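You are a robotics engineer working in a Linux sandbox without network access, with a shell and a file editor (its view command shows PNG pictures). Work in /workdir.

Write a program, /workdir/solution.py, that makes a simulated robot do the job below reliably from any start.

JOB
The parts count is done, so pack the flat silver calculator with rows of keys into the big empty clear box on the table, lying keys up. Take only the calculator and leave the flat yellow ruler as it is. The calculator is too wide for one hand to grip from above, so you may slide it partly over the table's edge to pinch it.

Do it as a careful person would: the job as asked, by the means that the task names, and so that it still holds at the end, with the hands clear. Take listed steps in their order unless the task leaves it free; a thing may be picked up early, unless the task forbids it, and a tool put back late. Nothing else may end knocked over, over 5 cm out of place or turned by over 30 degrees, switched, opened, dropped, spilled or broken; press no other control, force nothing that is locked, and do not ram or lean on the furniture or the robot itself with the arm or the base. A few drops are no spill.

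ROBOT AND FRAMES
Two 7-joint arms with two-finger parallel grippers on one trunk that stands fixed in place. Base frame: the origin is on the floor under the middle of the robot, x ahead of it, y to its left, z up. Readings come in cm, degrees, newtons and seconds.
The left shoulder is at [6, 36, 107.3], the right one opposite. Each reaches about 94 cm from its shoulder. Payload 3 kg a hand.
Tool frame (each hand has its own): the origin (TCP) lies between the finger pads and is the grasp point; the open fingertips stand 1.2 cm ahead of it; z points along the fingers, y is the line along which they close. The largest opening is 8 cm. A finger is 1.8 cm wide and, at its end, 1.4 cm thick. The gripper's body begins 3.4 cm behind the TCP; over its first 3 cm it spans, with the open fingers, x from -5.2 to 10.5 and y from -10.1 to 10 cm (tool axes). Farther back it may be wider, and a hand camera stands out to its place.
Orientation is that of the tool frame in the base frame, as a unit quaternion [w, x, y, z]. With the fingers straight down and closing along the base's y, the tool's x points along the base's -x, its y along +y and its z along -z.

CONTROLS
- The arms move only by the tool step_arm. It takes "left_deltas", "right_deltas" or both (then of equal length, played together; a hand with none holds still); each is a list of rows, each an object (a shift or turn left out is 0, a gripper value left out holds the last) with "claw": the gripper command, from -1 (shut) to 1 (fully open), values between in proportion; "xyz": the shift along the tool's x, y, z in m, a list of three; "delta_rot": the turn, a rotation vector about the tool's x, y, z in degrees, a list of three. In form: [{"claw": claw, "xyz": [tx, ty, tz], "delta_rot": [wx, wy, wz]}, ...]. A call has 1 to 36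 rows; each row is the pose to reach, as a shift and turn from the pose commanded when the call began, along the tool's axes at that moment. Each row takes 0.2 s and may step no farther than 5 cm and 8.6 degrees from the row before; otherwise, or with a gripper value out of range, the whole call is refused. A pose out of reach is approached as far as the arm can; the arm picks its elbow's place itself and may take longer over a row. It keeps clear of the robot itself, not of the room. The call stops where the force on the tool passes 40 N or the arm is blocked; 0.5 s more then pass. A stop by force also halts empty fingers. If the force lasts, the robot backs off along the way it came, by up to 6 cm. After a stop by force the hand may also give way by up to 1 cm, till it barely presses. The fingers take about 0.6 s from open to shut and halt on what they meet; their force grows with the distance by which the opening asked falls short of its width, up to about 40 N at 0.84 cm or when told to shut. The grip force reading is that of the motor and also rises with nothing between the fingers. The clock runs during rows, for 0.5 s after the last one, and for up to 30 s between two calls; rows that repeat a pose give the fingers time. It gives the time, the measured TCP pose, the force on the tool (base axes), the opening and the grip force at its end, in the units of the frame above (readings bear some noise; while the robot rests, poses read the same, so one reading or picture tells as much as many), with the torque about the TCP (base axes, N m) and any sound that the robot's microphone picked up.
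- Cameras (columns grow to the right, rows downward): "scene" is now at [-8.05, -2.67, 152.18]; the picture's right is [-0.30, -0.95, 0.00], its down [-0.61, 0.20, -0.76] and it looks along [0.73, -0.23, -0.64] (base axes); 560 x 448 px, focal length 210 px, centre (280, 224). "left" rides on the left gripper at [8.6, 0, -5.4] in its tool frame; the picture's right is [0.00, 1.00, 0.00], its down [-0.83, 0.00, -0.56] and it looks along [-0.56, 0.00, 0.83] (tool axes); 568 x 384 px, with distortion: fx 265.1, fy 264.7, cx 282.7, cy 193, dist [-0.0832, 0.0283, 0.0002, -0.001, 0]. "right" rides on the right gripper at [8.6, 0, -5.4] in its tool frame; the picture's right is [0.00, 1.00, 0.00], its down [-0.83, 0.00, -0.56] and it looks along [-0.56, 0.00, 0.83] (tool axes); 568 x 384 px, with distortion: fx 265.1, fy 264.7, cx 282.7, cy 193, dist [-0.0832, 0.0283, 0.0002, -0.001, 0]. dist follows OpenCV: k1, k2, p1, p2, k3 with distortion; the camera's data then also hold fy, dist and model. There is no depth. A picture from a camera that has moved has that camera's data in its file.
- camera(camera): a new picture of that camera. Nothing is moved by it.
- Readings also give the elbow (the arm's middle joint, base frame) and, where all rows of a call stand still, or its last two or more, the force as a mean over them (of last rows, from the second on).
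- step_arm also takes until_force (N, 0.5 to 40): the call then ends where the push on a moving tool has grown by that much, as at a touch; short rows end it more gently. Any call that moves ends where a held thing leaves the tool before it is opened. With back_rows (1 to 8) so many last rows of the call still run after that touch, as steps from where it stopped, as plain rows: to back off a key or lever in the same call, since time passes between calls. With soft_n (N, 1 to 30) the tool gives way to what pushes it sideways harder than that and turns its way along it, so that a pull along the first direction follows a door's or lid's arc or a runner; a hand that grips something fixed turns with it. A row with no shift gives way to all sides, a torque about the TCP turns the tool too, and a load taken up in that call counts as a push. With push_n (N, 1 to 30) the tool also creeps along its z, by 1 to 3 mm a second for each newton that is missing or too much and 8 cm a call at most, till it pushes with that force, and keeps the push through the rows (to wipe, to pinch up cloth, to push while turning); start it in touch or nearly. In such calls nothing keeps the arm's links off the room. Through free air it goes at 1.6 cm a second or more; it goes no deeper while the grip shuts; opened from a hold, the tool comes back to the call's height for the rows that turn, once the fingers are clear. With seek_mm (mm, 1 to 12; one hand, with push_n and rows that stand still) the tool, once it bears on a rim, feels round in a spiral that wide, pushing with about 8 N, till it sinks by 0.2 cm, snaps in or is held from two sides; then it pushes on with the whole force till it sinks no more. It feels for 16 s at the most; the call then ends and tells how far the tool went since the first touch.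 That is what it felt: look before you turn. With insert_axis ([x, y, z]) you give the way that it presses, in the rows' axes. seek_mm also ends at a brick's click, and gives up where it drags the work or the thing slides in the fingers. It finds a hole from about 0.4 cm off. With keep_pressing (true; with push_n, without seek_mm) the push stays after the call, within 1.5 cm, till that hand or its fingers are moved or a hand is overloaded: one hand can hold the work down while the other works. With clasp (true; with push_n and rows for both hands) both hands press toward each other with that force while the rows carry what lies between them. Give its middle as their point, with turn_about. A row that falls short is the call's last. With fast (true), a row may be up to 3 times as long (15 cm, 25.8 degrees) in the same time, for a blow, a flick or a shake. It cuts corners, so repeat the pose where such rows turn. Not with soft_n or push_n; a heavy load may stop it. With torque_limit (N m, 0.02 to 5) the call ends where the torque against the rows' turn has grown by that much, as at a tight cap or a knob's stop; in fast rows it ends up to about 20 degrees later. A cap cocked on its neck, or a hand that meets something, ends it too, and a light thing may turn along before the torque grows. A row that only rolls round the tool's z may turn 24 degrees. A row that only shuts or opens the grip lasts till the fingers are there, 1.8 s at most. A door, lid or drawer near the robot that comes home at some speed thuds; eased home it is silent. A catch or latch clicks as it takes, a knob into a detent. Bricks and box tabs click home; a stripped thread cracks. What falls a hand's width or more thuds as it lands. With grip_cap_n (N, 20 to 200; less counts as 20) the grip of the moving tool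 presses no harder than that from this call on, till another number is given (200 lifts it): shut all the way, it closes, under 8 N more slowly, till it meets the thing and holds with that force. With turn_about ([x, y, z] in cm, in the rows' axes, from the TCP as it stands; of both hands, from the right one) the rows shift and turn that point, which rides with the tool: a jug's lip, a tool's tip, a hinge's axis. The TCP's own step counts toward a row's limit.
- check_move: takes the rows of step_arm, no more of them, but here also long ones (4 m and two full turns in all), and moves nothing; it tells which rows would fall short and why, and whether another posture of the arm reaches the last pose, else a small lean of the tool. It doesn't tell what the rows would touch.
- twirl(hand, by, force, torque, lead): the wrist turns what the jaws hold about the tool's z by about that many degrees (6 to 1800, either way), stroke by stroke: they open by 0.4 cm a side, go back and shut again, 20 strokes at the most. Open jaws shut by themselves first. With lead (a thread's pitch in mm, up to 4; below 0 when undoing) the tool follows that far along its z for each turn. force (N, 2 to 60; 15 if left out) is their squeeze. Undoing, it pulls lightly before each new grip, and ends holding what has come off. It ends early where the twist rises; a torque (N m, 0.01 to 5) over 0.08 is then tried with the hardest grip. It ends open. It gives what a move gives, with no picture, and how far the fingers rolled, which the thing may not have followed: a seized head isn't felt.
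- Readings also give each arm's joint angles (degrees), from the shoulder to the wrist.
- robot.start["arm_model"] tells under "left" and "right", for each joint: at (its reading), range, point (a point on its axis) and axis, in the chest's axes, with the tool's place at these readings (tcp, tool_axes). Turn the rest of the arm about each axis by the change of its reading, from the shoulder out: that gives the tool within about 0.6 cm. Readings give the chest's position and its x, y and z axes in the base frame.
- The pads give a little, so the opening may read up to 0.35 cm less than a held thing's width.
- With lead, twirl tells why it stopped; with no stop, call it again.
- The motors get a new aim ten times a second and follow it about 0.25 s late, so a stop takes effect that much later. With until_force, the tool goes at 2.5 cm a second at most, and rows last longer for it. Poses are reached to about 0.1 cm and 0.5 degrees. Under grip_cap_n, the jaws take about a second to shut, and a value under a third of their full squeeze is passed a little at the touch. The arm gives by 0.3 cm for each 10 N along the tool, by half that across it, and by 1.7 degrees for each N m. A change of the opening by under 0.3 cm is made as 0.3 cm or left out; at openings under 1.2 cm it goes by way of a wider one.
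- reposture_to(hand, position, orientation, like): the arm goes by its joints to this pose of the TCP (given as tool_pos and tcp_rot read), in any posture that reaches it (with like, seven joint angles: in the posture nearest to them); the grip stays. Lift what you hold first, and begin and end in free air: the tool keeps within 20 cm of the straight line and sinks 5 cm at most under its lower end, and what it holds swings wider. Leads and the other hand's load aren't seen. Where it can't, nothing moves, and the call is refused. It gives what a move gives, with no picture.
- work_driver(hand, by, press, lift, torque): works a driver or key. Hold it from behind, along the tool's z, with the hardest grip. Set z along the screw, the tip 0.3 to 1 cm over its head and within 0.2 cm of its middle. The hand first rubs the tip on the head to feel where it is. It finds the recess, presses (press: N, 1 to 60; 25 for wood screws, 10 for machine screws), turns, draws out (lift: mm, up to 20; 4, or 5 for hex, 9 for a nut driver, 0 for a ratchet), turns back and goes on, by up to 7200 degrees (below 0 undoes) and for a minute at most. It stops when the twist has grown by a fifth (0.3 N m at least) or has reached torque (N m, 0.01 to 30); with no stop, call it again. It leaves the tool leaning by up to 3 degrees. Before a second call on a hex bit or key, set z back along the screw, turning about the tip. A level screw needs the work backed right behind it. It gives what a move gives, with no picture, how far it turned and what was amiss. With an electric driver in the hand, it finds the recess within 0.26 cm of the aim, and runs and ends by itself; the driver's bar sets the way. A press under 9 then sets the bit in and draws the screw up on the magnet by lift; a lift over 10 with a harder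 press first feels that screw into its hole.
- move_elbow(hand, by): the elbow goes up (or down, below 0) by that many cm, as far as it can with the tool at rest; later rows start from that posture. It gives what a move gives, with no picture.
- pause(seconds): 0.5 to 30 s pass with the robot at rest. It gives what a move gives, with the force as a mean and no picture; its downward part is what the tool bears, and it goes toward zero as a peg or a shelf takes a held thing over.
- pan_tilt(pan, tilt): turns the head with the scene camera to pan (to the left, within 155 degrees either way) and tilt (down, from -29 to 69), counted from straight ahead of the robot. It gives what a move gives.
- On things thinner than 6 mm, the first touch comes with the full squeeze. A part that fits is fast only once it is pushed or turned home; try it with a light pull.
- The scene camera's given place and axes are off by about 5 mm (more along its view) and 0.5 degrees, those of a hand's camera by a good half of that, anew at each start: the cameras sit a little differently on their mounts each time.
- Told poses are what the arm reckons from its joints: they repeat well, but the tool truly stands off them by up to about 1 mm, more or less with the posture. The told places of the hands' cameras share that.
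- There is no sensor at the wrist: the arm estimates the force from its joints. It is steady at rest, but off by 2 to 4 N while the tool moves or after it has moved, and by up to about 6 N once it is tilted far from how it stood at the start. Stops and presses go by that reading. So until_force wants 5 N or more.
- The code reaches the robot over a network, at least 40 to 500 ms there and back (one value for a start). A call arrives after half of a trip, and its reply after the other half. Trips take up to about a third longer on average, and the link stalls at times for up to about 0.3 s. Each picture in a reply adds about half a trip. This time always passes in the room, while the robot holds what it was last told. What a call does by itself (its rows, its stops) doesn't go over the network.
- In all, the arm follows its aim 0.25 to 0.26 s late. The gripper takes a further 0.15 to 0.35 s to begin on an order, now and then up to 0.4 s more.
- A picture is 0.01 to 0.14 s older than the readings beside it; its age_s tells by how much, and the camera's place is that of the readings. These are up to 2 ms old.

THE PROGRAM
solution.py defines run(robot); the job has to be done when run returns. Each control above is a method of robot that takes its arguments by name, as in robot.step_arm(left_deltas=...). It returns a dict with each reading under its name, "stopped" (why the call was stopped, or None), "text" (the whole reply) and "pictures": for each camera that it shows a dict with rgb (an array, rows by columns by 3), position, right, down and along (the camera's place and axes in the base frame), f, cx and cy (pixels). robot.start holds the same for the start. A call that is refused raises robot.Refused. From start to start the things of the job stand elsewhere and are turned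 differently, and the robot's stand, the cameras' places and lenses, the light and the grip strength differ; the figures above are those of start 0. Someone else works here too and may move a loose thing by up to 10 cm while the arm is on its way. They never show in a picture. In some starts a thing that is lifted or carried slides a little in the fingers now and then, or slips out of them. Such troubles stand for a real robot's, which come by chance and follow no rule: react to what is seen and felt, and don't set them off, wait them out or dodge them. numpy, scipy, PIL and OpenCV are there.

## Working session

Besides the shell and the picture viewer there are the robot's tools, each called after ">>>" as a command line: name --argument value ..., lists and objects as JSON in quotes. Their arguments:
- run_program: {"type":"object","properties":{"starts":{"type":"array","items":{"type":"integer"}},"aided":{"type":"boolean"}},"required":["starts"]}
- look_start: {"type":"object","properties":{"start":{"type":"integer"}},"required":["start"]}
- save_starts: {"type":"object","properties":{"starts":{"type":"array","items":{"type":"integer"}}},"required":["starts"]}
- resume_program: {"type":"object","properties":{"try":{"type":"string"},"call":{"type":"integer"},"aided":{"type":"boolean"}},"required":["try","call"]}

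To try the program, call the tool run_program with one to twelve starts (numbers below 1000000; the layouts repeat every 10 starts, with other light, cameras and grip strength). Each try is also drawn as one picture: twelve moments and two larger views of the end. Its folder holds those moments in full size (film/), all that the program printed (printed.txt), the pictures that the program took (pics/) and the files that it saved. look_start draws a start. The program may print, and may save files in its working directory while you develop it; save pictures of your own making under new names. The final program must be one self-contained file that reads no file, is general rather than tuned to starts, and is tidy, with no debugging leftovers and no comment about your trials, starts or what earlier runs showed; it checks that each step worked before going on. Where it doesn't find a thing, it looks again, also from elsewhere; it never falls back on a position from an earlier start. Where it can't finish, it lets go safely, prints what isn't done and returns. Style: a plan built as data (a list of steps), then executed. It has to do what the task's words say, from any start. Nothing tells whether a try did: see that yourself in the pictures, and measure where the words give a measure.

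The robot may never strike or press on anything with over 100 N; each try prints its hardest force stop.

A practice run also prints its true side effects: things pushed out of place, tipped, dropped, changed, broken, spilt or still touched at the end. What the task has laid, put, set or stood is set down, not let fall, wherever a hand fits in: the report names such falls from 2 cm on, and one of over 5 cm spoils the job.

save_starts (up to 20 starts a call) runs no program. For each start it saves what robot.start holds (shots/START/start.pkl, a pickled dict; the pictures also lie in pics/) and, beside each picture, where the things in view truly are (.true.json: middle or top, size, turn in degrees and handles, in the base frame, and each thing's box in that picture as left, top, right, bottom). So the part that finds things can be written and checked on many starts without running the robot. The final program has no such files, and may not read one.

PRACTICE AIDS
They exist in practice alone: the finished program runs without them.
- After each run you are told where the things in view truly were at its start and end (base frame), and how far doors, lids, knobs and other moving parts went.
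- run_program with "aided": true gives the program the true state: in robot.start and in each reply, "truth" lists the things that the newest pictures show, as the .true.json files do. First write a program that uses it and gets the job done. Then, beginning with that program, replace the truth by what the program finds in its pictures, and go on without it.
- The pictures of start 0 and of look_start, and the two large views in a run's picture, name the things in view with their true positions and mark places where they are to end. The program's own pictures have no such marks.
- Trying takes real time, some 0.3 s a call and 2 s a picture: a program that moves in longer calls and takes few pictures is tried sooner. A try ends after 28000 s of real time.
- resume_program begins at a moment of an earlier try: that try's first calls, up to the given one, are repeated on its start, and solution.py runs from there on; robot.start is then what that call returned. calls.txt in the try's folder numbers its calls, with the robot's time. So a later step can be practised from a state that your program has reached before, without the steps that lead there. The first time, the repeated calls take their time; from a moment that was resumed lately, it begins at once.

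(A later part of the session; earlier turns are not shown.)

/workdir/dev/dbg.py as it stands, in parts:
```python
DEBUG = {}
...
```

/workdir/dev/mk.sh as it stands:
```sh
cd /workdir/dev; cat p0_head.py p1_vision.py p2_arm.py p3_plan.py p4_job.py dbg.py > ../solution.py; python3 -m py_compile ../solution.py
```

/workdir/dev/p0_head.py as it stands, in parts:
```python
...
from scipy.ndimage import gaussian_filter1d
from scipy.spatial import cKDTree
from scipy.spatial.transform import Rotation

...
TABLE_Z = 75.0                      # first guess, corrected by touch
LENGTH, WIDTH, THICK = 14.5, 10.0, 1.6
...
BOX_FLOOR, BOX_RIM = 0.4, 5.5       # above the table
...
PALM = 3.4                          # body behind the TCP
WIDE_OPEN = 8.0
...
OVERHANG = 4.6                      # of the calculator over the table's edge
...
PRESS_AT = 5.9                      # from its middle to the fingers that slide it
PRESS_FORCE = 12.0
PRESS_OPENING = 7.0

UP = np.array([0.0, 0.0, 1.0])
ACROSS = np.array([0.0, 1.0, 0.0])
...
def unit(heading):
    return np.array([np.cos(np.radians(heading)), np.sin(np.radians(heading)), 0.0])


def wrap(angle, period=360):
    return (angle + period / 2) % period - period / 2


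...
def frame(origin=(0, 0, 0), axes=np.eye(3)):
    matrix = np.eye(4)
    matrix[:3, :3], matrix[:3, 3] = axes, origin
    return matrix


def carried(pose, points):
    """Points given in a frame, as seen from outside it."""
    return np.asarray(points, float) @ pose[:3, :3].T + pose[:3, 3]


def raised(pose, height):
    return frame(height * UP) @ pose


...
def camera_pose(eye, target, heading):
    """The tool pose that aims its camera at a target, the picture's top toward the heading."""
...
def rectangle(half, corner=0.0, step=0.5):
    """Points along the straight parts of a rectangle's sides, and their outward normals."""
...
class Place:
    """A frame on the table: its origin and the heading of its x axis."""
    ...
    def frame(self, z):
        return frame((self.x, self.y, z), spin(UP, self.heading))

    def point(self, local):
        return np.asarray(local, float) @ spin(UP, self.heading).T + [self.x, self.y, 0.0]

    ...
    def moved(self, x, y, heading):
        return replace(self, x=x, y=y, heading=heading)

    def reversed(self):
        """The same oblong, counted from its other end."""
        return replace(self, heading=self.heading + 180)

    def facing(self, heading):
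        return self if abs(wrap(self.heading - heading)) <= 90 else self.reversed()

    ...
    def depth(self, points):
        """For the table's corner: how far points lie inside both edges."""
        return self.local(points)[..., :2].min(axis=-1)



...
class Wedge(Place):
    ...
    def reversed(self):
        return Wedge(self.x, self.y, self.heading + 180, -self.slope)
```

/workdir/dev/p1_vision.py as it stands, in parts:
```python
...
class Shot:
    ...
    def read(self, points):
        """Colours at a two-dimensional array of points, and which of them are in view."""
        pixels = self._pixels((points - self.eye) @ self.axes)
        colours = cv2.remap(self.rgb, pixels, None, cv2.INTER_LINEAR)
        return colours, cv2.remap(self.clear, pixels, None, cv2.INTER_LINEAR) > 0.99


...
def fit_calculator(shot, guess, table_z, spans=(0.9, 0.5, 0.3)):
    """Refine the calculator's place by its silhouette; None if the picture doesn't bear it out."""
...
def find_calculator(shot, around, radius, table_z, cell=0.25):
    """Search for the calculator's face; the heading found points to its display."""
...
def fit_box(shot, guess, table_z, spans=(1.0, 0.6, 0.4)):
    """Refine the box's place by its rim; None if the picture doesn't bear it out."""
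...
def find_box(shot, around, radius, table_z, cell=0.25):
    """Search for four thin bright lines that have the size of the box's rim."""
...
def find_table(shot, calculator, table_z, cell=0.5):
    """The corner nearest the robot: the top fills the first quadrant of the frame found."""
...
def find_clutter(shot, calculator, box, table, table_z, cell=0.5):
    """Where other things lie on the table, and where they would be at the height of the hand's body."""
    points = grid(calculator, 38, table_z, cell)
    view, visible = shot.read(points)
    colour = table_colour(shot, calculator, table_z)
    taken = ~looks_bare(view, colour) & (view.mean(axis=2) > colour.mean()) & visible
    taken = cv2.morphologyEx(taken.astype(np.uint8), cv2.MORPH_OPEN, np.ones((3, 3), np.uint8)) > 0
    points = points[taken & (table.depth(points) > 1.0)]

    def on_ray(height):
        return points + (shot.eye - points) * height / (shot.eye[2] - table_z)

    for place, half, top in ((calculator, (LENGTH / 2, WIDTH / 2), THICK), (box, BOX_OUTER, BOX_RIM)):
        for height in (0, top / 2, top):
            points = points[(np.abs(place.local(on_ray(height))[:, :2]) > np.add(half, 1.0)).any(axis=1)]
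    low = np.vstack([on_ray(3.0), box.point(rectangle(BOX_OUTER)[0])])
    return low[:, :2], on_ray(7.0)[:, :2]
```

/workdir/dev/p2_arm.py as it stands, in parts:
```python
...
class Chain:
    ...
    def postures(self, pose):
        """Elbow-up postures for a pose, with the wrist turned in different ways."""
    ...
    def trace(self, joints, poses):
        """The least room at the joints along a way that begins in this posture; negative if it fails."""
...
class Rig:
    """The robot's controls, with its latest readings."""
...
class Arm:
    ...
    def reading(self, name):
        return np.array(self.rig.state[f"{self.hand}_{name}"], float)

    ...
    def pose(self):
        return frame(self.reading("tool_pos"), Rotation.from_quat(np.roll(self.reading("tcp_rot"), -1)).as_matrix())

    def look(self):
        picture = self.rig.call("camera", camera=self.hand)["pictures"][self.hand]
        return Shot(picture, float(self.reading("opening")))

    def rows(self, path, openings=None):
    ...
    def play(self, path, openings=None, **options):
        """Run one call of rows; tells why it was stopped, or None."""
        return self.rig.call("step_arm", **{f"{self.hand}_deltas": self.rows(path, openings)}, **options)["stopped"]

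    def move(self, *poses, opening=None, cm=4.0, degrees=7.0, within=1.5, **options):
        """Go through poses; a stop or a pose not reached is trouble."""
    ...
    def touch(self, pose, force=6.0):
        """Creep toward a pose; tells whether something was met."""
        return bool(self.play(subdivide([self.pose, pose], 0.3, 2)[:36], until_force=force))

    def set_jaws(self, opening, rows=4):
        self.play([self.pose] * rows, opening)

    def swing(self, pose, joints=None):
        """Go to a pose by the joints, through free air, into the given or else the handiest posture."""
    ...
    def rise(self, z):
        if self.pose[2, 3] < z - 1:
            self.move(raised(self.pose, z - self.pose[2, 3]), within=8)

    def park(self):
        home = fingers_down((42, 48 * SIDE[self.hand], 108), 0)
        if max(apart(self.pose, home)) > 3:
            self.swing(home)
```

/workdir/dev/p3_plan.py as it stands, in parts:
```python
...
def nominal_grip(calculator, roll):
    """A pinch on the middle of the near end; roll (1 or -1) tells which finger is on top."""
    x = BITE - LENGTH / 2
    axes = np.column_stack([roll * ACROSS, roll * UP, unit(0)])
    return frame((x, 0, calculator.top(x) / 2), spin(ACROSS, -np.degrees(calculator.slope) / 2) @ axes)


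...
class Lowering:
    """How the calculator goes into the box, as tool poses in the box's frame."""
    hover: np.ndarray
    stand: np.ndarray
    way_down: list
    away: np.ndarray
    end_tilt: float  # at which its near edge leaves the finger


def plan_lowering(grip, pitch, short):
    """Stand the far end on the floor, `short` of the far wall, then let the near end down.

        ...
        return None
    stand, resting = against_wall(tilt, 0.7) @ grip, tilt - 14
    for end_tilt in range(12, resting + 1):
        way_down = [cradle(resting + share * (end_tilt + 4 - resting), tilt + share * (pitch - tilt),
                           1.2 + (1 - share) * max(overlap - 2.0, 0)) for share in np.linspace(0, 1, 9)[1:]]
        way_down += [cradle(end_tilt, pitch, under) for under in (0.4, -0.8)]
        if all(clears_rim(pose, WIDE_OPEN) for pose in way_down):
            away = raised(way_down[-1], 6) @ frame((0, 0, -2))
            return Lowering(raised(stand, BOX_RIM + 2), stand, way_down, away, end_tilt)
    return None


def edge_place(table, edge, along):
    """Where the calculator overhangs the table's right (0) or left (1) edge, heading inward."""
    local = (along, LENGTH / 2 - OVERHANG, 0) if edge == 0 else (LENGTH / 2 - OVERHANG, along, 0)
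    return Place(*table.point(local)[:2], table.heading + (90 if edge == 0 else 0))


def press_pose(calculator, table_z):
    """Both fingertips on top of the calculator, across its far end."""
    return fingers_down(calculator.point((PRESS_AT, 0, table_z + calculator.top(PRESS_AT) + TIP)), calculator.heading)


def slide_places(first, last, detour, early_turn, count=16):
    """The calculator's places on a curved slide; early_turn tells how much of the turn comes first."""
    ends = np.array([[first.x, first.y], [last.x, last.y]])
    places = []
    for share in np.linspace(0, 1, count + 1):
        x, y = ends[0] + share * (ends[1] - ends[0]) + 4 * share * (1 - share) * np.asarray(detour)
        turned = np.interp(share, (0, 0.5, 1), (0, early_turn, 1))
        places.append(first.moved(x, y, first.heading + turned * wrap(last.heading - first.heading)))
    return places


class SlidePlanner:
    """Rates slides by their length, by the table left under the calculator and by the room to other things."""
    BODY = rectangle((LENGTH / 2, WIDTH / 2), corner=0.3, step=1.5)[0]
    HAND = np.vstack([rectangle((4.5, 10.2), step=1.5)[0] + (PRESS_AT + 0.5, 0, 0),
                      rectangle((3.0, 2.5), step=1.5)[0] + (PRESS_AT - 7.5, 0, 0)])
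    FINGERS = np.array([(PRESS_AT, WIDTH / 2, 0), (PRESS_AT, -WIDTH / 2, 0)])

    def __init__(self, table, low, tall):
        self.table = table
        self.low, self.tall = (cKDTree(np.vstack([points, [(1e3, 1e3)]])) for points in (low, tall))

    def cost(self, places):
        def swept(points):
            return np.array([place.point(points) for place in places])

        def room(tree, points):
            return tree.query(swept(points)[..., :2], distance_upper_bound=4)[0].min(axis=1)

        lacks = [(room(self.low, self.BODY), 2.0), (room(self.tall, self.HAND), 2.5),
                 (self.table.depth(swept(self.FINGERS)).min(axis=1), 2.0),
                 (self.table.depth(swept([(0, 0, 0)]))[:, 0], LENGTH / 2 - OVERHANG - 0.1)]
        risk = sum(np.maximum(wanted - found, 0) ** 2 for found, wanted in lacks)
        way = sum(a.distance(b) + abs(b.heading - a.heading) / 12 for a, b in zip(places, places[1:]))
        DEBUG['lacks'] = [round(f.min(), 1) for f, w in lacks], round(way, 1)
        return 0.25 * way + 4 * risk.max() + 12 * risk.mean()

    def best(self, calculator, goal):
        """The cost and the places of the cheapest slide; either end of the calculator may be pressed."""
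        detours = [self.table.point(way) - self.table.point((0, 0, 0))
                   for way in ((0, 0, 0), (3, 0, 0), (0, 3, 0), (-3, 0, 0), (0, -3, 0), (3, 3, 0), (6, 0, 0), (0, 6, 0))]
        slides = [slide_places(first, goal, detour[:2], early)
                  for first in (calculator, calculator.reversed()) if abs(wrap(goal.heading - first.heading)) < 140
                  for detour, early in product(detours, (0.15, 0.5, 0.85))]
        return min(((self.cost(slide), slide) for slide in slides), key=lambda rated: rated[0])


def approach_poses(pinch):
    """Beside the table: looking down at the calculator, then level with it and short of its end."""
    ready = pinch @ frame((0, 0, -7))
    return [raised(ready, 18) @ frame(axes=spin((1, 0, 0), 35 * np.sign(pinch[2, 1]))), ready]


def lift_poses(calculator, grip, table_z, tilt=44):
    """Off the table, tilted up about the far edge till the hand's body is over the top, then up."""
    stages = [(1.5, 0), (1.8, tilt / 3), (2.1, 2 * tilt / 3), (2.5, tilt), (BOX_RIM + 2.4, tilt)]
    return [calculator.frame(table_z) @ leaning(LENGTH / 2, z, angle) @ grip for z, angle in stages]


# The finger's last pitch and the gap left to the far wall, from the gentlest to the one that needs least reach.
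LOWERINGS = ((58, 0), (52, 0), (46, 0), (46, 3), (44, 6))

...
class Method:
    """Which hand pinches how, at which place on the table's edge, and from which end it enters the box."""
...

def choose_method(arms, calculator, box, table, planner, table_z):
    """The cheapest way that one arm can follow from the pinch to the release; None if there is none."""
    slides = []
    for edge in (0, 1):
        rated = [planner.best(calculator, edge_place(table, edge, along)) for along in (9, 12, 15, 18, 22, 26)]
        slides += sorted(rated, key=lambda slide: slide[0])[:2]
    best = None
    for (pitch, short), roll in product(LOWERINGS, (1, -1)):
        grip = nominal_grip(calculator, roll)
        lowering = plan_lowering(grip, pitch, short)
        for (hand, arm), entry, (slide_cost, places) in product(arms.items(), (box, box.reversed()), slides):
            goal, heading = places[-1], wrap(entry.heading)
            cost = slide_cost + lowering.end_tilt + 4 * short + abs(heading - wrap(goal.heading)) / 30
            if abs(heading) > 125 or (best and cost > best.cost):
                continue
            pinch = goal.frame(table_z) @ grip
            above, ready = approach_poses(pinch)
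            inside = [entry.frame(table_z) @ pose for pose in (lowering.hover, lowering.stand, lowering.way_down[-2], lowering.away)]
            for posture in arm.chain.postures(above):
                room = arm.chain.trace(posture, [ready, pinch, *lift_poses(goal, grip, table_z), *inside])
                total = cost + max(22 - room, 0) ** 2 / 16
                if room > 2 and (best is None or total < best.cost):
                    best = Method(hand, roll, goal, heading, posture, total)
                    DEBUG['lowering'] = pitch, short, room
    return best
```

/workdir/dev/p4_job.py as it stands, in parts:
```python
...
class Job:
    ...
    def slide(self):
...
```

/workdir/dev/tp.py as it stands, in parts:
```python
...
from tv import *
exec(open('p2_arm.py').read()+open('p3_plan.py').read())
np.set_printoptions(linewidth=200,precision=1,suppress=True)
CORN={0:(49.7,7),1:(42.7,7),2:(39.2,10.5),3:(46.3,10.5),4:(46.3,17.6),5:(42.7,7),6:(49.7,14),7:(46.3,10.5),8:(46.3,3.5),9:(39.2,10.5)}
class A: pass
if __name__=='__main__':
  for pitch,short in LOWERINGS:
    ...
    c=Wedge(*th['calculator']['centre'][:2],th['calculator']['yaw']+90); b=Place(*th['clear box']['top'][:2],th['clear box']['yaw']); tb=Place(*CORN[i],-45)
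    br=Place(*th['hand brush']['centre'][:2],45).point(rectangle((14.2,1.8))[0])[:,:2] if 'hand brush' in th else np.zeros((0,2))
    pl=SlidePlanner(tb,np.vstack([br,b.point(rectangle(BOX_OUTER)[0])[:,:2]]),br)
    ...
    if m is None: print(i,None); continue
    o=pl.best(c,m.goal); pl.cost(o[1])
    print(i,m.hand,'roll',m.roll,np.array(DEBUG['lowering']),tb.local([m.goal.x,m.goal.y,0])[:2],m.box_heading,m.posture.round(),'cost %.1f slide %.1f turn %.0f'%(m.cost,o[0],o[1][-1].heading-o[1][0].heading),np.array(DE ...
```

```bash
cd /workdir/dev; python3 - <<'EOF'
s=open('p3_plan.py').read()
a=s.index("def edge_place"); b=s.index("def press_pose")
s=s[:a]+'''def edge_place(table, edge, along, slant):
    """Where the calculator overhangs the table's right (0) or left (1) edge, heading inward."""
    heading = table.heading + (90 if edge == 0 else 0) + slant
    crossing = table.point((along, 0, 0) if edge == 0 else (0, along, 0))
    return Place(*(crossing + (LENGTH / 2 - OVERHANG) * unit(heading))[:2], heading)


'''+s[b:]
s=s.replace("LENGTH / 2 - OVERHANG - 0.1)]","LENGTH / 2 - OVERHANG - 0.3)]")
a=s.index("def approach_poses"); b=s.index("def lift_poses")
s=s[:a]+'''def approach_poses(pinch):
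    """From free air beside the table down to the level of the calculator, short of its end."""
    ready = pinch @ frame((0, 0, -7))
    return [raised(ready, 23), ready]


'''+s[b:]
a=s.index("def choose_method")
s=s[:a]+'''def choose_method(arms, calculator, box, table, planner, table_z):
    """The cheapest way that one arm can follow from the pinch to the release; None if there is none."""
    slides = []
    for edge, slant in product((0, 1), (0, 22, -22)):
        rated = [planner.best(calculator, edge_place(table, edge, along, slant)) for along in (9, 12, 15, 18, 22, 26)]
        slides += [(cost + abs(slant) / 11, places[-1]) for cost, places in sorted(rated, key=lambda slide: slide[0])[:2]]
    candidates = []
    for (hand, arm), entry, roll in product(arms.items(), (box, box.reversed()), (1, -1)):
        heading = wrap(entry.heading)
        for pitch, short in LOWERINGS if abs(heading) < 125 else ():
            lowering = plan_lowering(nominal_grip(calculator, roll), pitch, short)
            inside = [entry.frame(table_z) @ pose for pose in lowering.landmarks()]
            if any(arm.chain.trace(posture, inside) > 5 for posture in arm.chain.postures(inside[0])):
                candidates += [(cost + lowering.end_tilt + 4 * short + abs(heading - wrap(goal.heading)) / 30,
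                                hand, roll, goal, heading, inside) for cost, goal in slides]
                break
    best = None
    for cost, hand, roll, goal, heading, inside in sorted(candidates, key=lambda candidate: candidate[0]):
        if best and cost > best.cost:
            break
        grip = nominal_grip(goal, roll)
        pinch = goal.frame(table_z) @ grip
        if table.depth(carried(pinch, [(10.5, 0, -PALM), (-5.2, 0, -PALM)])).max() > -2:
            continue
        above, ready = approach_poses(pinch)
        for posture in arms[hand].chain.postures(above):
            room = arms[hand].chain.trace(posture, [ready, pinch, *lift_poses(goal, grip, table_z), *inside])
            total = cost + max(22 - room, 0) ** 2 / 16
            if room > 2 and (best is None or total < best.cost):
                best = Method(hand, roll, goal, heading, posture, total)
                DEBUG['lowering'] = cost, room
    return best
'''
s=s.replace('''    end_tilt: float  # at which its near edge leaves the finger
''','''    end_tilt: float  # at which its near edge leaves the finger

    def landmarks(self):
        return [self.hover, self.stand, self.way_down[-2], self.away]
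''')
s=s.replace("LOWERINGS = ((58, 0), (52, 0), (46, 0), (46, 3), (44, 6))","LOWERINGS = ((60, 0), (54, 0), (46, 0), (44, 6))")
open('p3_plan.py','w').write(s)
s=open('tp.py').read()
s=s.replace("[:2],m.box_heading","[:2],'hd %.0f'%m.goal.heading,m.box_heading")
open('tp.py','w').write(s)
EOF
python3 tp.py
```

```text
60 0 end 12 foot [10.4  0.   0.4] tilt [ 0. 44.  0.] tip [-2.5  0.   3.1] corner [-10.6   0.    5. ] 0.0s
54 0 end 16 foot [10.4  0.   0.4] tilt [ 0. 44.  0.] tip [-2.2  0.   4.1] corner [-10.6   0.    5.2] 0.0s
46 0 end 20 foot [10.4  0.   0.4] tilt [ 0. 44.  0.] tip [-1.9  0.   5.1] corner [-10.4   0.    5. ] 0.0s
44 6 end 24 foot [4.3 0.  0.4] tilt [ 0. 52.  0.] tip [-7.6  0.   6. ] corner [-16.    0.    5.7] 0.0s
0 right roll 1 [46.8 33. ] [25.   2.5] hd 427 45.0 [-13.  19.  12. 127. 105.  74. -59.] cost 46.8 slide 32.1 turn 100 [0.2 0.4 2.7 2.5] 16.2 2.6s
1 right roll 1 [45.8 19.7] [26.   2.6] hd 405 88.0 [-13.  -0.  23. 154. 141.  67. -74.] cost 46.2 slide 32.4 turn -40 [2.  0.3 5.5 2.2] 19.3 3.8s
2 right roll 1 [19.9 23.2] [21.   2.5] hd 427 76.0 [ -8.   3.  16. 151. 117.  75. -67.] cost 19.9 slide 5.6 turn 106 [1.9 2.8 2.  2.5] 22.2 3.1s
3 right roll 1 [45.9 29.4] [14.   2.5] hd 67 87.0 [ -8.  10.  22. 145. 123.  73. -71.] cost 45.9 slide 31.3 turn 109 [0.7 0.7 1.6 2.5] 23.6 3.0s
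4 right roll 1 [50.4  4.3] [21.   2.5] hd 67 48.0 [ -8.  17.  24. 134. 123.  69. -70.] cost 69.9 slide 27.8 turn 111 [ 1.3  3.7 -0.2  2.5] 11.5 3.1s
5 right roll 1 [37.1 17.7] [26.   2.6] hd 45 51.0 [-17.   3.  25. 154. 141.  72. -77.] cost 38.3 slide 24.9 turn 81 [1.7 0.5 2.3 2.6] 15.1 2.4s
6 right roll 1 [16.7 27.9] [17.   2.5] hd 67 65.0 [ -8.  18.  23. 134. 122.  69. -69.] cost 16.7 slide 2.6 turn -5 [inf inf 6.1 2.5] 10.6 3.7s
7 left roll -1 [22.7 19.7] [2.5 8. ] hd 293 -32.0 [-16.   0.   4. 154.  99.  84. -65.] cost 23.0 slide 7.5 turn 32 [2.8 2.5 1.1 2.5] 10.9 1.9s
8 right roll 1 [14.2 18.6] [2.6 9. ] hd -45 -26.0 [  63.   53.   13.   74.  -83.  118. -139.] cost 14.9 slide 1.6 turn -25 [inf inf 4.  2.6] 6.4 2.4s
9 right roll 1 [27.6 17.1] [14.   2.5] hd 67 59.0 [ -3.  -2.  21. 157. 128.  73. -70.] cost 29.1 slide 13.3 turn -23 [inf 1.8 0.8 2.5] 18.2 4.3s
```

```bash
cd /workdir/dev; cat > tplot.py <<'EOF'
import numpy as np, cv2
def plot(table,box,low,tall,places,title,ns):
    S=5; im=np.full((330,330,3),255,np.uint8)
    px=lambda P:np.stack([(35-np.asarray(P)[...,1])*S,(101-np.asarray(P)[...,0])*S],-1).astype(np.int32)
    cv2.polylines(im,[px(table.point([(80,0,0),(0,0,0),(0,80,0)]))],False,(0,0,0),1)
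    for p in px(tall): cv2.circle(im,tuple(map(int,p)),1,(0,0,255),-1)
    for p in px(low): cv2.circle(im,tuple(map(int,p)),1,(255,150,0),-1)
    R=lambda a,b,o=0:np.array([(a+o,b,0),(a+o,-b,0),(-a+o,-b,0),(-a+o,b,0)])
    cv2.polylines(im,[px(box.point(R(12.9,7.4)))],True,(255,0,0),1)
    for k,c in((0,(0,160,0)),(8,(160,160,160)),(-1,(200,0,200))):
        p=places[k]; cv2.polylines(im,[px(p.point(R(7.25,5)))],True,c,2); cv2.polylines(im,[px(p.point(R(4.5,10.2,6.4)))],True,c,1)
    cv2.putText(im,title,(3,12),0,0.4,(0,0,0)); return im
def save(ims,cols=4,f='m.png'):
    while len(ims)%cols: ims.append(np.zeros_like(ims[0]))
    cv2.imwrite(f,np.vstack([np.hstack(ims[i:i+cols]) for i in range(0,len(ims),cols)]))
EOF
python3 - <<'EOF'
s=open('/workdir/dev/tp.py').read()
s=s.replace("class A: pass","class A: pass\nimport tplot; ims=[]")
s+="    ims.append(tplot.plot(tb,b,br,br,o[1],f'{i} {m.hand} {o[0]:.0f}',globals()))\n  tplot.save(ims)\n"
open('/workdir/dev/tp.py','w').write(s)
EOF
python3 tp.py >/dev/null
```

```text
(no output)
```

View /workdir/dev/m.png

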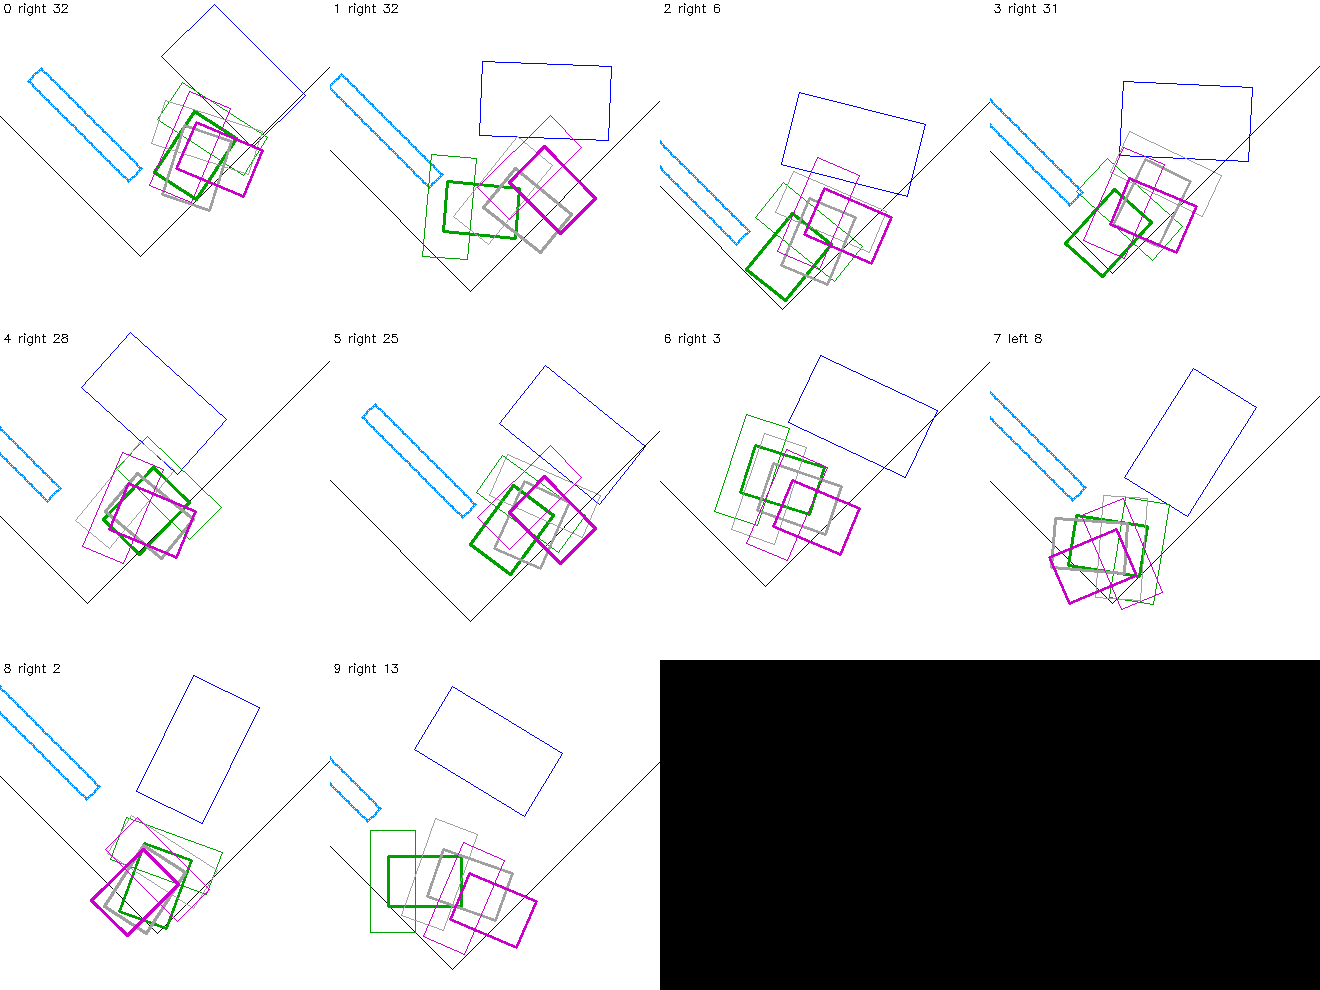

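```bash
cd /workdir/dev; python3 - <<'EOF'
s=open('p3_plan.py').read()
a=s.index("def slide_places"); b=s.index("def approach_poses")
s=s[:a]+'''class SlidePlanner:
    """Rates slides by their length, by the table left under the calculator and by the room to other things.

    Points of the plane are complex numbers here.
    """
    CELL, HALF = 0.25, 60.0
    SHARES = np.linspace(0, 1, 19)
    BODY = rectangle((LENGTH / 2, WIDTH / 2), corner=0.3, step=1.8)[0] @ (1, 1j, 0)
    HAND = np.concatenate([rectangle((4.5, 10.2), step=2.0)[0] @ (1, 1j, 0) + PRESS_AT + 0.5,
                           rectangle((3.0, 2.5), step=2.0)[0] @ (1, 1j, 0) + PRESS_AT - 7.5])
    FINGERS = PRESS_AT + np.array([1j, -1j]) * WIDTH / 2

    def __init__(self, table, low, tall):
        self.table = table
        self.origin = complex(table.x, table.y - self.HALF) - 20
        self.low, self.tall = self._distances(low), self._distances(tall)

    def _cells(self, points):
        cells, last = (points - self.origin) / self.CELL + 0.5 + 0.5j, 2 * self.HALF / self.CELL - 1
        return cells.real.clip(0, last).astype(int), cells.imag.clip(0, last).astype(int)

    def _distances(self, points):
        free = np.ones([int(2 * self.HALF / self.CELL)] * 2, np.uint8)
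        free[self._cells(points @ (1, 1j, 0))] = 0
        return np.minimum(cv2.distanceTransform(free, cv2.DIST_L2, 5) * self.CELL, 10)

    def _depths(self, points):
        local = (points - complex(self.table.x, self.table.y)) * np.exp(-1j * np.radians(self.table.heading))
        return np.minimum(local.real, local.imag)

    def _costs(self, middles, headings):
        def swept(points):
            return middles[..., None] + np.exp(1j * np.radians(headings))[..., None] * points

        lacks = [(self.low[self._cells(swept(self.BODY))].min(axis=-1), 2.0),
                 (self.tall[self._cells(swept(self.HAND))].min(axis=-1), 2.5),
                 (self._depths(swept(self.FINGERS)).min(axis=-1), 2.0),
                 (self._depths(middles), LENGTH / 2 - OVERHANG - 0.3)]
        risk = sum(np.maximum(wanted - found, 0) ** 2 for found, wanted in lacks)
        way = np.abs(np.diff(middles)).sum(axis=1) + np.abs(np.diff(headings)).sum(axis=1) / 10
        DEBUG['lacks'] = np.array([f.min(axis=1) for f, w in lacks] + [way]).T
        return 0.25 * way + 4 * risk.max(axis=1) + 12 * risk.mean(axis=1)

    def best(self, calculator, goal):
        """The cost and the places of the cheapest curved slide; either end of the calculator may be pressed."""
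        ways = list(product((calculator, calculator.reversed()), range(-6, 7, 3), range(-6, 7, 3), (0.1, 0.3, 0.5, 0.7, 0.9)))
        start, share = complex(calculator.x, calculator.y), self.SHARES
        middles = np.array([start + share * (complex(goal.x, goal.y) - start) + 4 * share * (1 - share) * complex(x, y)
                            for _, x, y, _ in ways])
        headings = np.array([first.heading + wrap(goal.heading - first.heading) * np.interp(share, (0, 0.5, 1), (0, early, 1))
                             for first, _, _, early in ways])
        costs = self._costs(middles, headings)
        pick = costs.argmin()
        DEBUG['lacks'] = DEBUG['lacks'][pick]
        return costs[pick], [ways[pick][0].moved(middle.real, middle.imag, heading)
                             for middle, heading in zip(middles[pick], headings[pick])]


'''+s[b:]
s=s.replace("(BOX_RIM + 2.4, tilt)]","(CARRY_HEIGHT, tilt)]").replace("raised(stand, BOX_RIM + 2)","raised(stand, CARRY_HEIGHT - BOX_FLOOR)")
s=s.replace("(9, 12, 15, 18, 22, 26)","range(8, 28, 3)")
open('p3_plan.py','w').write(s)
s=open('p0_head.py').read()
s=s.replace("PRESS_OPENING = 7.0\n","PRESS_OPENING = 7.0\nCARRY_HEIGHT = 9.0                  # of the calculator's lowest edge over the table\n").replace("from scipy.spatial import cKDTree\n","")
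open('p0_head.py','w').write(s)
s=open('p1_vision.py').read()
s=s.replace("return low[:, :2], on_ray(7.0)[:, :2]","return low, on_ray(7.0)")
open('p1_vision.py','w').write(s)
s=open('tp.py').read()
s=s.replace("[0])[:,:2]","[0])").replace("np.zeros((0,2))","np.zeros((0,3))").replace("; pl.cost(o[1])","").replace("np.array(DEBUG['lacks'][0]),DEBUG['lacks'][1]","DEBUG['lacks']")
open('tp.py','w').write(s)
EOF
sed -i 's/(8,(160,160,160))/(9,(160,160,160))/' tplot.py
python3 tp.py | tail -10
cat > p4_job.py <<'EOF'

# --------------------------------------------------------------------- job

class Job:
    def __init__(self, robot):
        self.rig = Rig(robot)
        self.table_z = TABLE_Z
        self.arm = self.rig.arms["right"]

    def survey(self):
        self.rig.arms["left"].park()
        self.arm.swing(camera_pose((63, 3, 128), (66, 3, 75), 0))
        shot = self.arm.look()
        self.calculator = find_calculator(shot, Place(66, 3, 0), 30, self.table_z)
        self.box = find_box(shot, Place(78, -3, 0), 24, self.table_z)
        self.table = find_table(shot, self.calculator, self.table_z)
        self.planner = SlidePlanner(self.table, *find_clutter(shot, self.calculator, self.box, self.table, self.table_z))
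        LOG(self, 'survey', self.calculator, self.box, self.table)

    def choose(self):
        self.method = choose_method(self.rig.arms, self.calculator, self.box, self.table, self.planner, self.table_z)
        LOG(self, 'method', self.method, DEBUG['lowering'], truth=False)
        for hand, arm in self.rig.arms.items():
            if hand != self.method.hand:
                arm.park()
        self.arm = self.rig.arms[self.method.hand]

    def slide(self):
        arm = self.arm
        cost, places = self.planner.best(self.calculator, self.method.goal)
        way = [press_pose(place, self.table_z) for place in places]
        above = raised(way[0], 20)
        arm.swing(above, max(arm.chain.postures(above), key=lambda q: arm.chain.trace(q, way)))
        arm.move(raised(way[0], 8), opening=PRESS_OPENING)
        LOG(self, 'hover', cost, DEBUG['lacks'], places[0], fit_calculator(LOOK(arm), places[0], self.table_z))
        arm.move(raised(way[0], 1.5))
        arm.touch(raised(way[0], -1.2))
        LOG(self, 'touch', arm.pose[2, 3] - way[0][2, 3], fit_calculator(LOOK(arm), places[0], self.table_z))
        arm.play([way[0]] * 3, push_n=PRESS_FORCE)
        arm.move(*way[1:], cm=0.8, degrees=3.5, push_n=PRESS_FORCE)
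        arm.move(raised(way[-1], 1.5), cm=0.5)
        arm.move(raised(way[-1], 20) @ frame((4, 0, 0)))
        self.calculator = fit_calculator(LOOK(arm), places[-1], self.table_z)
        LOG(self, 'slid', self.calculator, places[-1])

    def pinch(self):
        arm = self.arm
        self.grip = nominal_grip(self.calculator, self.method.roll)
        pinch = self.calculator.frame(self.table_z + 0.1) @ self.grip
        above, ready = approach_poses(pinch)
        arm.swing(above, self.method.posture)
        self.box = self.box.facing(self.method.box_heading)
        for pitch, short in LOWERINGS:
            self.lowering = plan_lowering(self.grip, pitch, short)
            way = [ready, pinch, *lift_poses(self.calculator, self.grip, self.table_z), *[self.box.frame(self.table_z) @ p for p in self.lowering.landmarks()]]
            r = self.rig.robot.check_move(**{arm.hand + '_deltas': arm.rows(way)})
            room = arm.chain.trace(arm.reading('joint angles'), way)
            LOG(self, 'check', pitch, room, {k: v for k, v in r.items()}, truth=False)
            if room > 2:
                break
        arm.move(raised(ready, 11), opening=6)
        LOG(self, 'pre', fit_calculator(LOOK(arm), self.calculator, self.table_z))
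        arm.move(ready)
        arm.move(pinch, cm=1.5)
        arm.set_jaws(0, 6)
        LOOK(arm)
        LOG(self, 'pinched')

    def carry(self):
        arm = self.arm
        lift = lift_poses(self.calculator, self.grip, self.table_z)
        arm.move(*lift, cm=1.5, degrees=4)
        LOG(self, 'lifted', fit_box(LOOK(arm), self.box, self.table_z), DEBUG['boxfit'])
        arm.move(self.box.frame(self.table_z) @ self.lowering.hover, cm=2, degrees=5)
        LOG(self, 'hover', fit_box(LOOK(arm), self.box, self.table_z), DEBUG['boxfit'])

    def place(self):
        arm, low, base = self.arm, self.lowering, self.box.frame(self.table_z)
        arm.move(base @ raised(low.stand, 1.5), cm=1)
        met = arm.touch(base @ raised(low.stand, -0.7), 5)
        LOOK(arm)
        LOG(self, 'stood', met, arm.pose[2, 3] - (base @ low.stand)[2, 3])
        arm.play([arm.pose] * 10, np.linspace(2.4, WIDE_OPEN, 10))
        LOOK(arm)
        LOG(self, 'open')
        arm.move(*[base @ pose for pose in low.way_down[:-1]], cm=0.4, degrees=2)
        LOOK(arm)
        LOG(self, 'low')
        arm.move(base @ low.way_down[-1], cm=0.3)
        arm.move(base @ low.away, cm=1.5)
        arm.rise(100)
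        arm.swing(camera_pose((self.box.x - 14, self.box.y, 115), (self.box.x, self.box.y, 75), 0))
        shot = LOOK(arm)
        LOG(self, 'end', find_calculator(shot, self.box, 8, self.table_z + BOX_FLOOR), DEBUG['calc'], fit_box(shot, self.box, self.table_z))


def run(robot):
    job = Job(robot)
    try:
        for step in (job.survey, job.choose, job.slide, job.pinch, job.carry, job.place):
            step()
    except Exception as e:
        import traceback
        LOG(job, 'FAIL', traceback.format_exc()[-500:])
EOF
cat > dbg.py <<'EOF'

DEBUG = {}
np.set_printoptions(linewidth=250, precision=2, suppress=True)
def LOOK(arm):
    return arm.look()
def LOG(job, *what, truth=True):
    import re, json
    arm = job.arm; st = job.rig.state
    line = f"[{st['time_s']}] " + ' '.join(str(w) for w in what)
    line = re.sub(r'np\.float64\(([^)]*)\)', r'\1', line); line = re.sub(r'(\d\.\d\d)\d+', r'\1', line); line = re.sub(r'\s+', ' ', line)
    line = re.sub(r', slope=-?0.05|x=|y=|heading=', '', line)
    line += f"\n      {arm.hand} p={arm.pose[:3,3]} q={arm.reading('joint angles').round().astype(int)} F={arm.reading('wrist_force')} open={arm.reading('opening')}"
    if truth and 'truth' in st:
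        T = {t['name']: t for t in st['truth']}
        c = T.get('calculator'); b = T.get('clear box')
        if c: line += f"\n      TRUE calc {c['centre']} hd={c['yaw']+90} tilt={c['tilt']} in tool={carried(np.linalg.inv(arm.pose), c['centre'])}"
        if b: line += f" box {b['top'][:2]} {b['yaw']}"
    with open('log.txt', 'a') as f: f.write(line + '\n')
EOF
sh mk.sh
```

```text
0 right roll 1 [47.9 33.4] [22.   2.5] hd 427 45.0 [-11.  17.  13. 131. 108.  73. -61.] cost 47.9 slide 33.2 turn 100 [ 0.2  1.   2.8  1.9 17.2] 1.6s
1 right roll 1 [22.  26.7] [19.   2.5] hd 427 88.0 [-12.   8.  15. 147. 114.  79. -69.] cost 22.0 slide 7.3 turn 162 [ 1.8  2.3  2.2  2.5 27.8] 2.8s
2 right roll 1 [20.9 21.3] [19.   2.5] hd 427 76.0 [ -7.   1.  17. 153. 120.  74. -68.] cost 20.9 slide 6.6 turn 106 [ 1.6  2.5  2.1  2.5 23.6] 2.2s
3 right roll 1 [50.7 31.2] [16.   2.5] hd 67 87.0 [ -9.  11.  21. 143. 121.  74. -70.] cost 50.7 slide 36.0 turn 109 [ 0.8  0.5  0.9  2.5 23.9] 2.2s
4 right roll 1 [78.3 32.2] [19.   2.5] hd 67 48.0 [ -7.  16.  25. 136. 125.  68. -71.] cost 78.3 slide 27.6 turn 111 [ 1.5  3.6 -0.2  2.5 14.4] 1.8s
5 right roll 1 [29.1 33.9] [25.   2.5] hd 67 51.0 [-14.  13.  12. 140. 108.  80. -65.] cost 29.1 slide 14.6 turn 103 [ 1.2  1.2  2.2  2.  18.8] 1.3s
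6 right roll 1 [16.8 27.9] [19.   2.5] hd 67 65.0 [ -9.  19.  22. 132. 119.  70. -68.] cost 16.8 slide 2.7 turn -5 [ 4.9 10.   6.1  2.5 10.7] 2.6s
7 left roll -1 [24.7 22.6] [ 2.5 10. ] hd 293 -32.0 [-17.   3.   3. 151.  97.  85. -64.] cost 24.7 slide 9.6 turn 32 [3.2 1.6 1.1 2.5 8.4] 1.0s
8 right roll -1 [14.2 20.6] [2.7 8. ] hd -45 -26.0 [ 63.  52.  14.  77. -82. 118.  42.] cost 14.4 slide 1.6 turn -25 [7.7 7.7 3.  2.7 6.4] 1.0s
9 right roll 1 [21.8 16.4] [13.   2.5] hd 67 59.0 [ -5.   1.  23. 158. 130.  77. -73.] cost 23.8 slide 7.6 turn 157 [ 8.2 10.   2.1  2.5 30.3] 3.4s
```

>>> run_program --starts '[21,24,27]' --aided true

```text
start 21: the program ran to its end; ended at 28 s after 11 calls; force stops 1, the hardest at 40 N; side effects: none; picture: runs/009_start21/film.png
truly, at the start (base frame, cm): calculator middle [59.0, 4.7, 76.0], turned 175.0 degrees; clear box top [80.8, -8.1, 75.4], turned 88.0 degrees; ruler middle [112.3, 44.5, 75.1], turned 128.0 degrees; hand brush middle [74.8, 23.9, 78.9], turned 45.0 degrees; finished cord lock middle [86.1, -33.9, 76.0], turned 114.0 degrees; big clear box middle [80.8, -8.1, 77.7], turned 88.0 degrees; finished cord lock middle [87.4, -30.8, 76.0], turned 143.0 degrees; cord lock button middle [87.9, -30.2, 76.0], slid to -0.0 (shut 0.0, open 0.4); finished cord lock middle [87.9, -36.5, 76.0], turned 171.0 degrees
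truly, at the end (base frame, cm): calculator middle [55.8, 8.7, 76.0], turned 174.0 degrees; clear box top [80.8, -8.1, 75.4], turned 88.0 degrees; ruler middle [112.3, 44.5, 75.1], turned 128.0 degrees; big clear box middle [80.8, -8.1, 77.7], turned 88.0 degrees; hand brush middle [74.8, 23.9, 78.9], turned 45.0 degrees; kitchen scale tare button middle [95.9, 6.1, 76.9], slid to -0.0 (shut 0.0, open 0.2); cord lock button middle [89.3, -28.5, 76.0], slid to -0.0 (shut 0.0, open 0.4); cord lock button middle [87.9, -30.2, 76.0], slid to -0.0 (shut 0.0, open 0.4); finished cord lock middle [90.0, -28.1, 76.0], turned -63.0 degrees; finished cord lock middle [87.4, -30.8, 76.0], turned 143.0 degrees; kitchen scale middle [98.1, 16.1, 75.9], turned -45.0 degrees; finished cord lock middle [86.1, -33.9, 76.0], turned 114.0 degrees; finished cord lock middle [94.0, -27.4, 76.0], turned 57.0 degrees; finished cord lock middle [92.0, -29.9, 76.0], turned 131.0 degrees; finished cord lock middle [89.6, -32.7, 76.0], turned 120.0 degrees; red plastic stool middle [68.4, -18.5, 22.5], turned -39.0 degrees
truly, parts that move: cord lock button slides from 0 (shut) to 4 (open) mm: -0 at the start, -0 to -0 on the way, -0 at the end; kitchen scale tare button slides from 0 (shut) to 2 (open) mm: -0 at the start, -0 to -0 on the way, -0 at the end

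start 24: the program ran to its end; ended at 59 s after 34 calls; force stops 0; side effects: calculator is still touched; picture: runs/009_start24/film.png
truly, at the start (base frame, cm): calculator middle [64.8, 5.7, 76.0], turned -134.0 degrees; clear box top [86.3, 4.2, 75.4], turned -132.0 degrees; ruler middle [130.0, 40.7, 75.1], turned 128.0 degrees; hand brush middle [78.1, 34.3, 78.9], turned 45.0 degrees
truly, at the end (base frame, cm): calculator middle [89.5, 8.2, 80.0], turned -43.0 degrees; clear box top [86.3, 4.2, 75.4], turned -132.0 degrees; ruler middle [130.0, 40.7, 75.1], turned 128.0 degrees; big clear box middle [86.3, 4.2, 77.7], turned -132.0 degrees; kitchen scale tare button middle [99.2, 16.5, 76.9], slid to -0.0 (shut 0.0, open 0.2); finished cord lock middle [93.5, -17.5, 76.0], turned -63.0 degrees; green drinking bottle middle [113.1, 7.1, 84.9], turned -45.0 degrees; kitchen scale middle [101.4, 26.5, 75.9], turned -45.0 degrees; bottle cap middle [113.1, 7.1, 94.0], turned -45.0 degrees; finished cord lock middle [91.0, -20.1, 76.0], turned 143.0 degrees; finished cord lock middle [95.5, -19.3, 76.0], turned 131.0 degrees; finished cord lock middle [93.1, -22.0, 76.0], turned 120.0 degrees; finished cord lock middle [99.2, -20.5, 76.0], turned 108.0 degrees; finished cord lock middle [89.7, -23.2, 76.0], turned 114.0 degrees; cord lock housing middle [109.9, -12.4, 75.6], turned -107.0 degrees; red plate middle [95.5, -22.4, 76.1], turned -45.0 degrees
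truly, parts that move: cord lock button slides from 0 (shut) to 4 (open) mm: -0 at the start, -0 to -0 on the way, -0 at the end; kitchen scale tare button slides from 0 (shut) to 2 (open) mm: -0 at the start, -0 to -0 on the way, -0 at the end

start 27: the program ran to its end; ended at 69 s after 39 calls; force stops 0; side effects: none; picture: runs/009_start27/film.png
truly, at the start (base frame, cm): calculator middle [57.8, 11.4, 76.0], turned -9.0 degrees; clear box top [78.5, -5.1, 75.4], turned 148.0 degrees; ruler middle [125.0, 25.5, 75.1], turned -61.0 degrees; big clear box middle [78.5, -5.1, 77.7], turned 148.0 degrees; finished cord lock middle [89.7, -30.3, 76.0], turned 114.0 degrees; finished cord lock middle [91.0, -27.3, 76.0], turned 143.0 degrees; hand brush middle [78.2, 27.2, 78.9], turned 45.0 degrees; cord lock button middle [92.8, -25.0, 76.0], slid to -0.0 (shut 0.0, open 0.4); finished cord lock middle [91.5, -33.0, 76.0], turned 171.0 degrees; finished cord lock middle [93.5, -24.6, 76.0], turned -63.0 degrees; finished cord lock middle [93.1, -29.2, 76.0], turned 120.0 degrees; finished cord lock middle [95.5, -26.4, 76.0], turned 131.0 degrees; red plate middle [95.5, -29.6, 76.1], turned -45.0 degrees; finished cord lock middle [96.4, -29.7, 76.0], turned -34.0 degrees
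truly, at the end (base frame, cm): calculator middle [82.7, -7.0, 76.4], turned 58.0 degrees; clear box top [78.6, -5.2, 75.4], turned 148.0 degrees; ruler middle [125.0, 25.5, 75.1], turned -61.0 degrees; big clear box middle [78.6, -5.2, 77.7], turned 148.0 degrees
truly, parts that move: cord lock button slides from 0 (shut) to 4 (open) mm: -0 at the start, -0 to -0 on the way, -0 at the end; kitchen scale tare button slides from 0 (shut) to 2 (open) mm: -0 at the start, -0 to -0 on the way, -0 at the end
```

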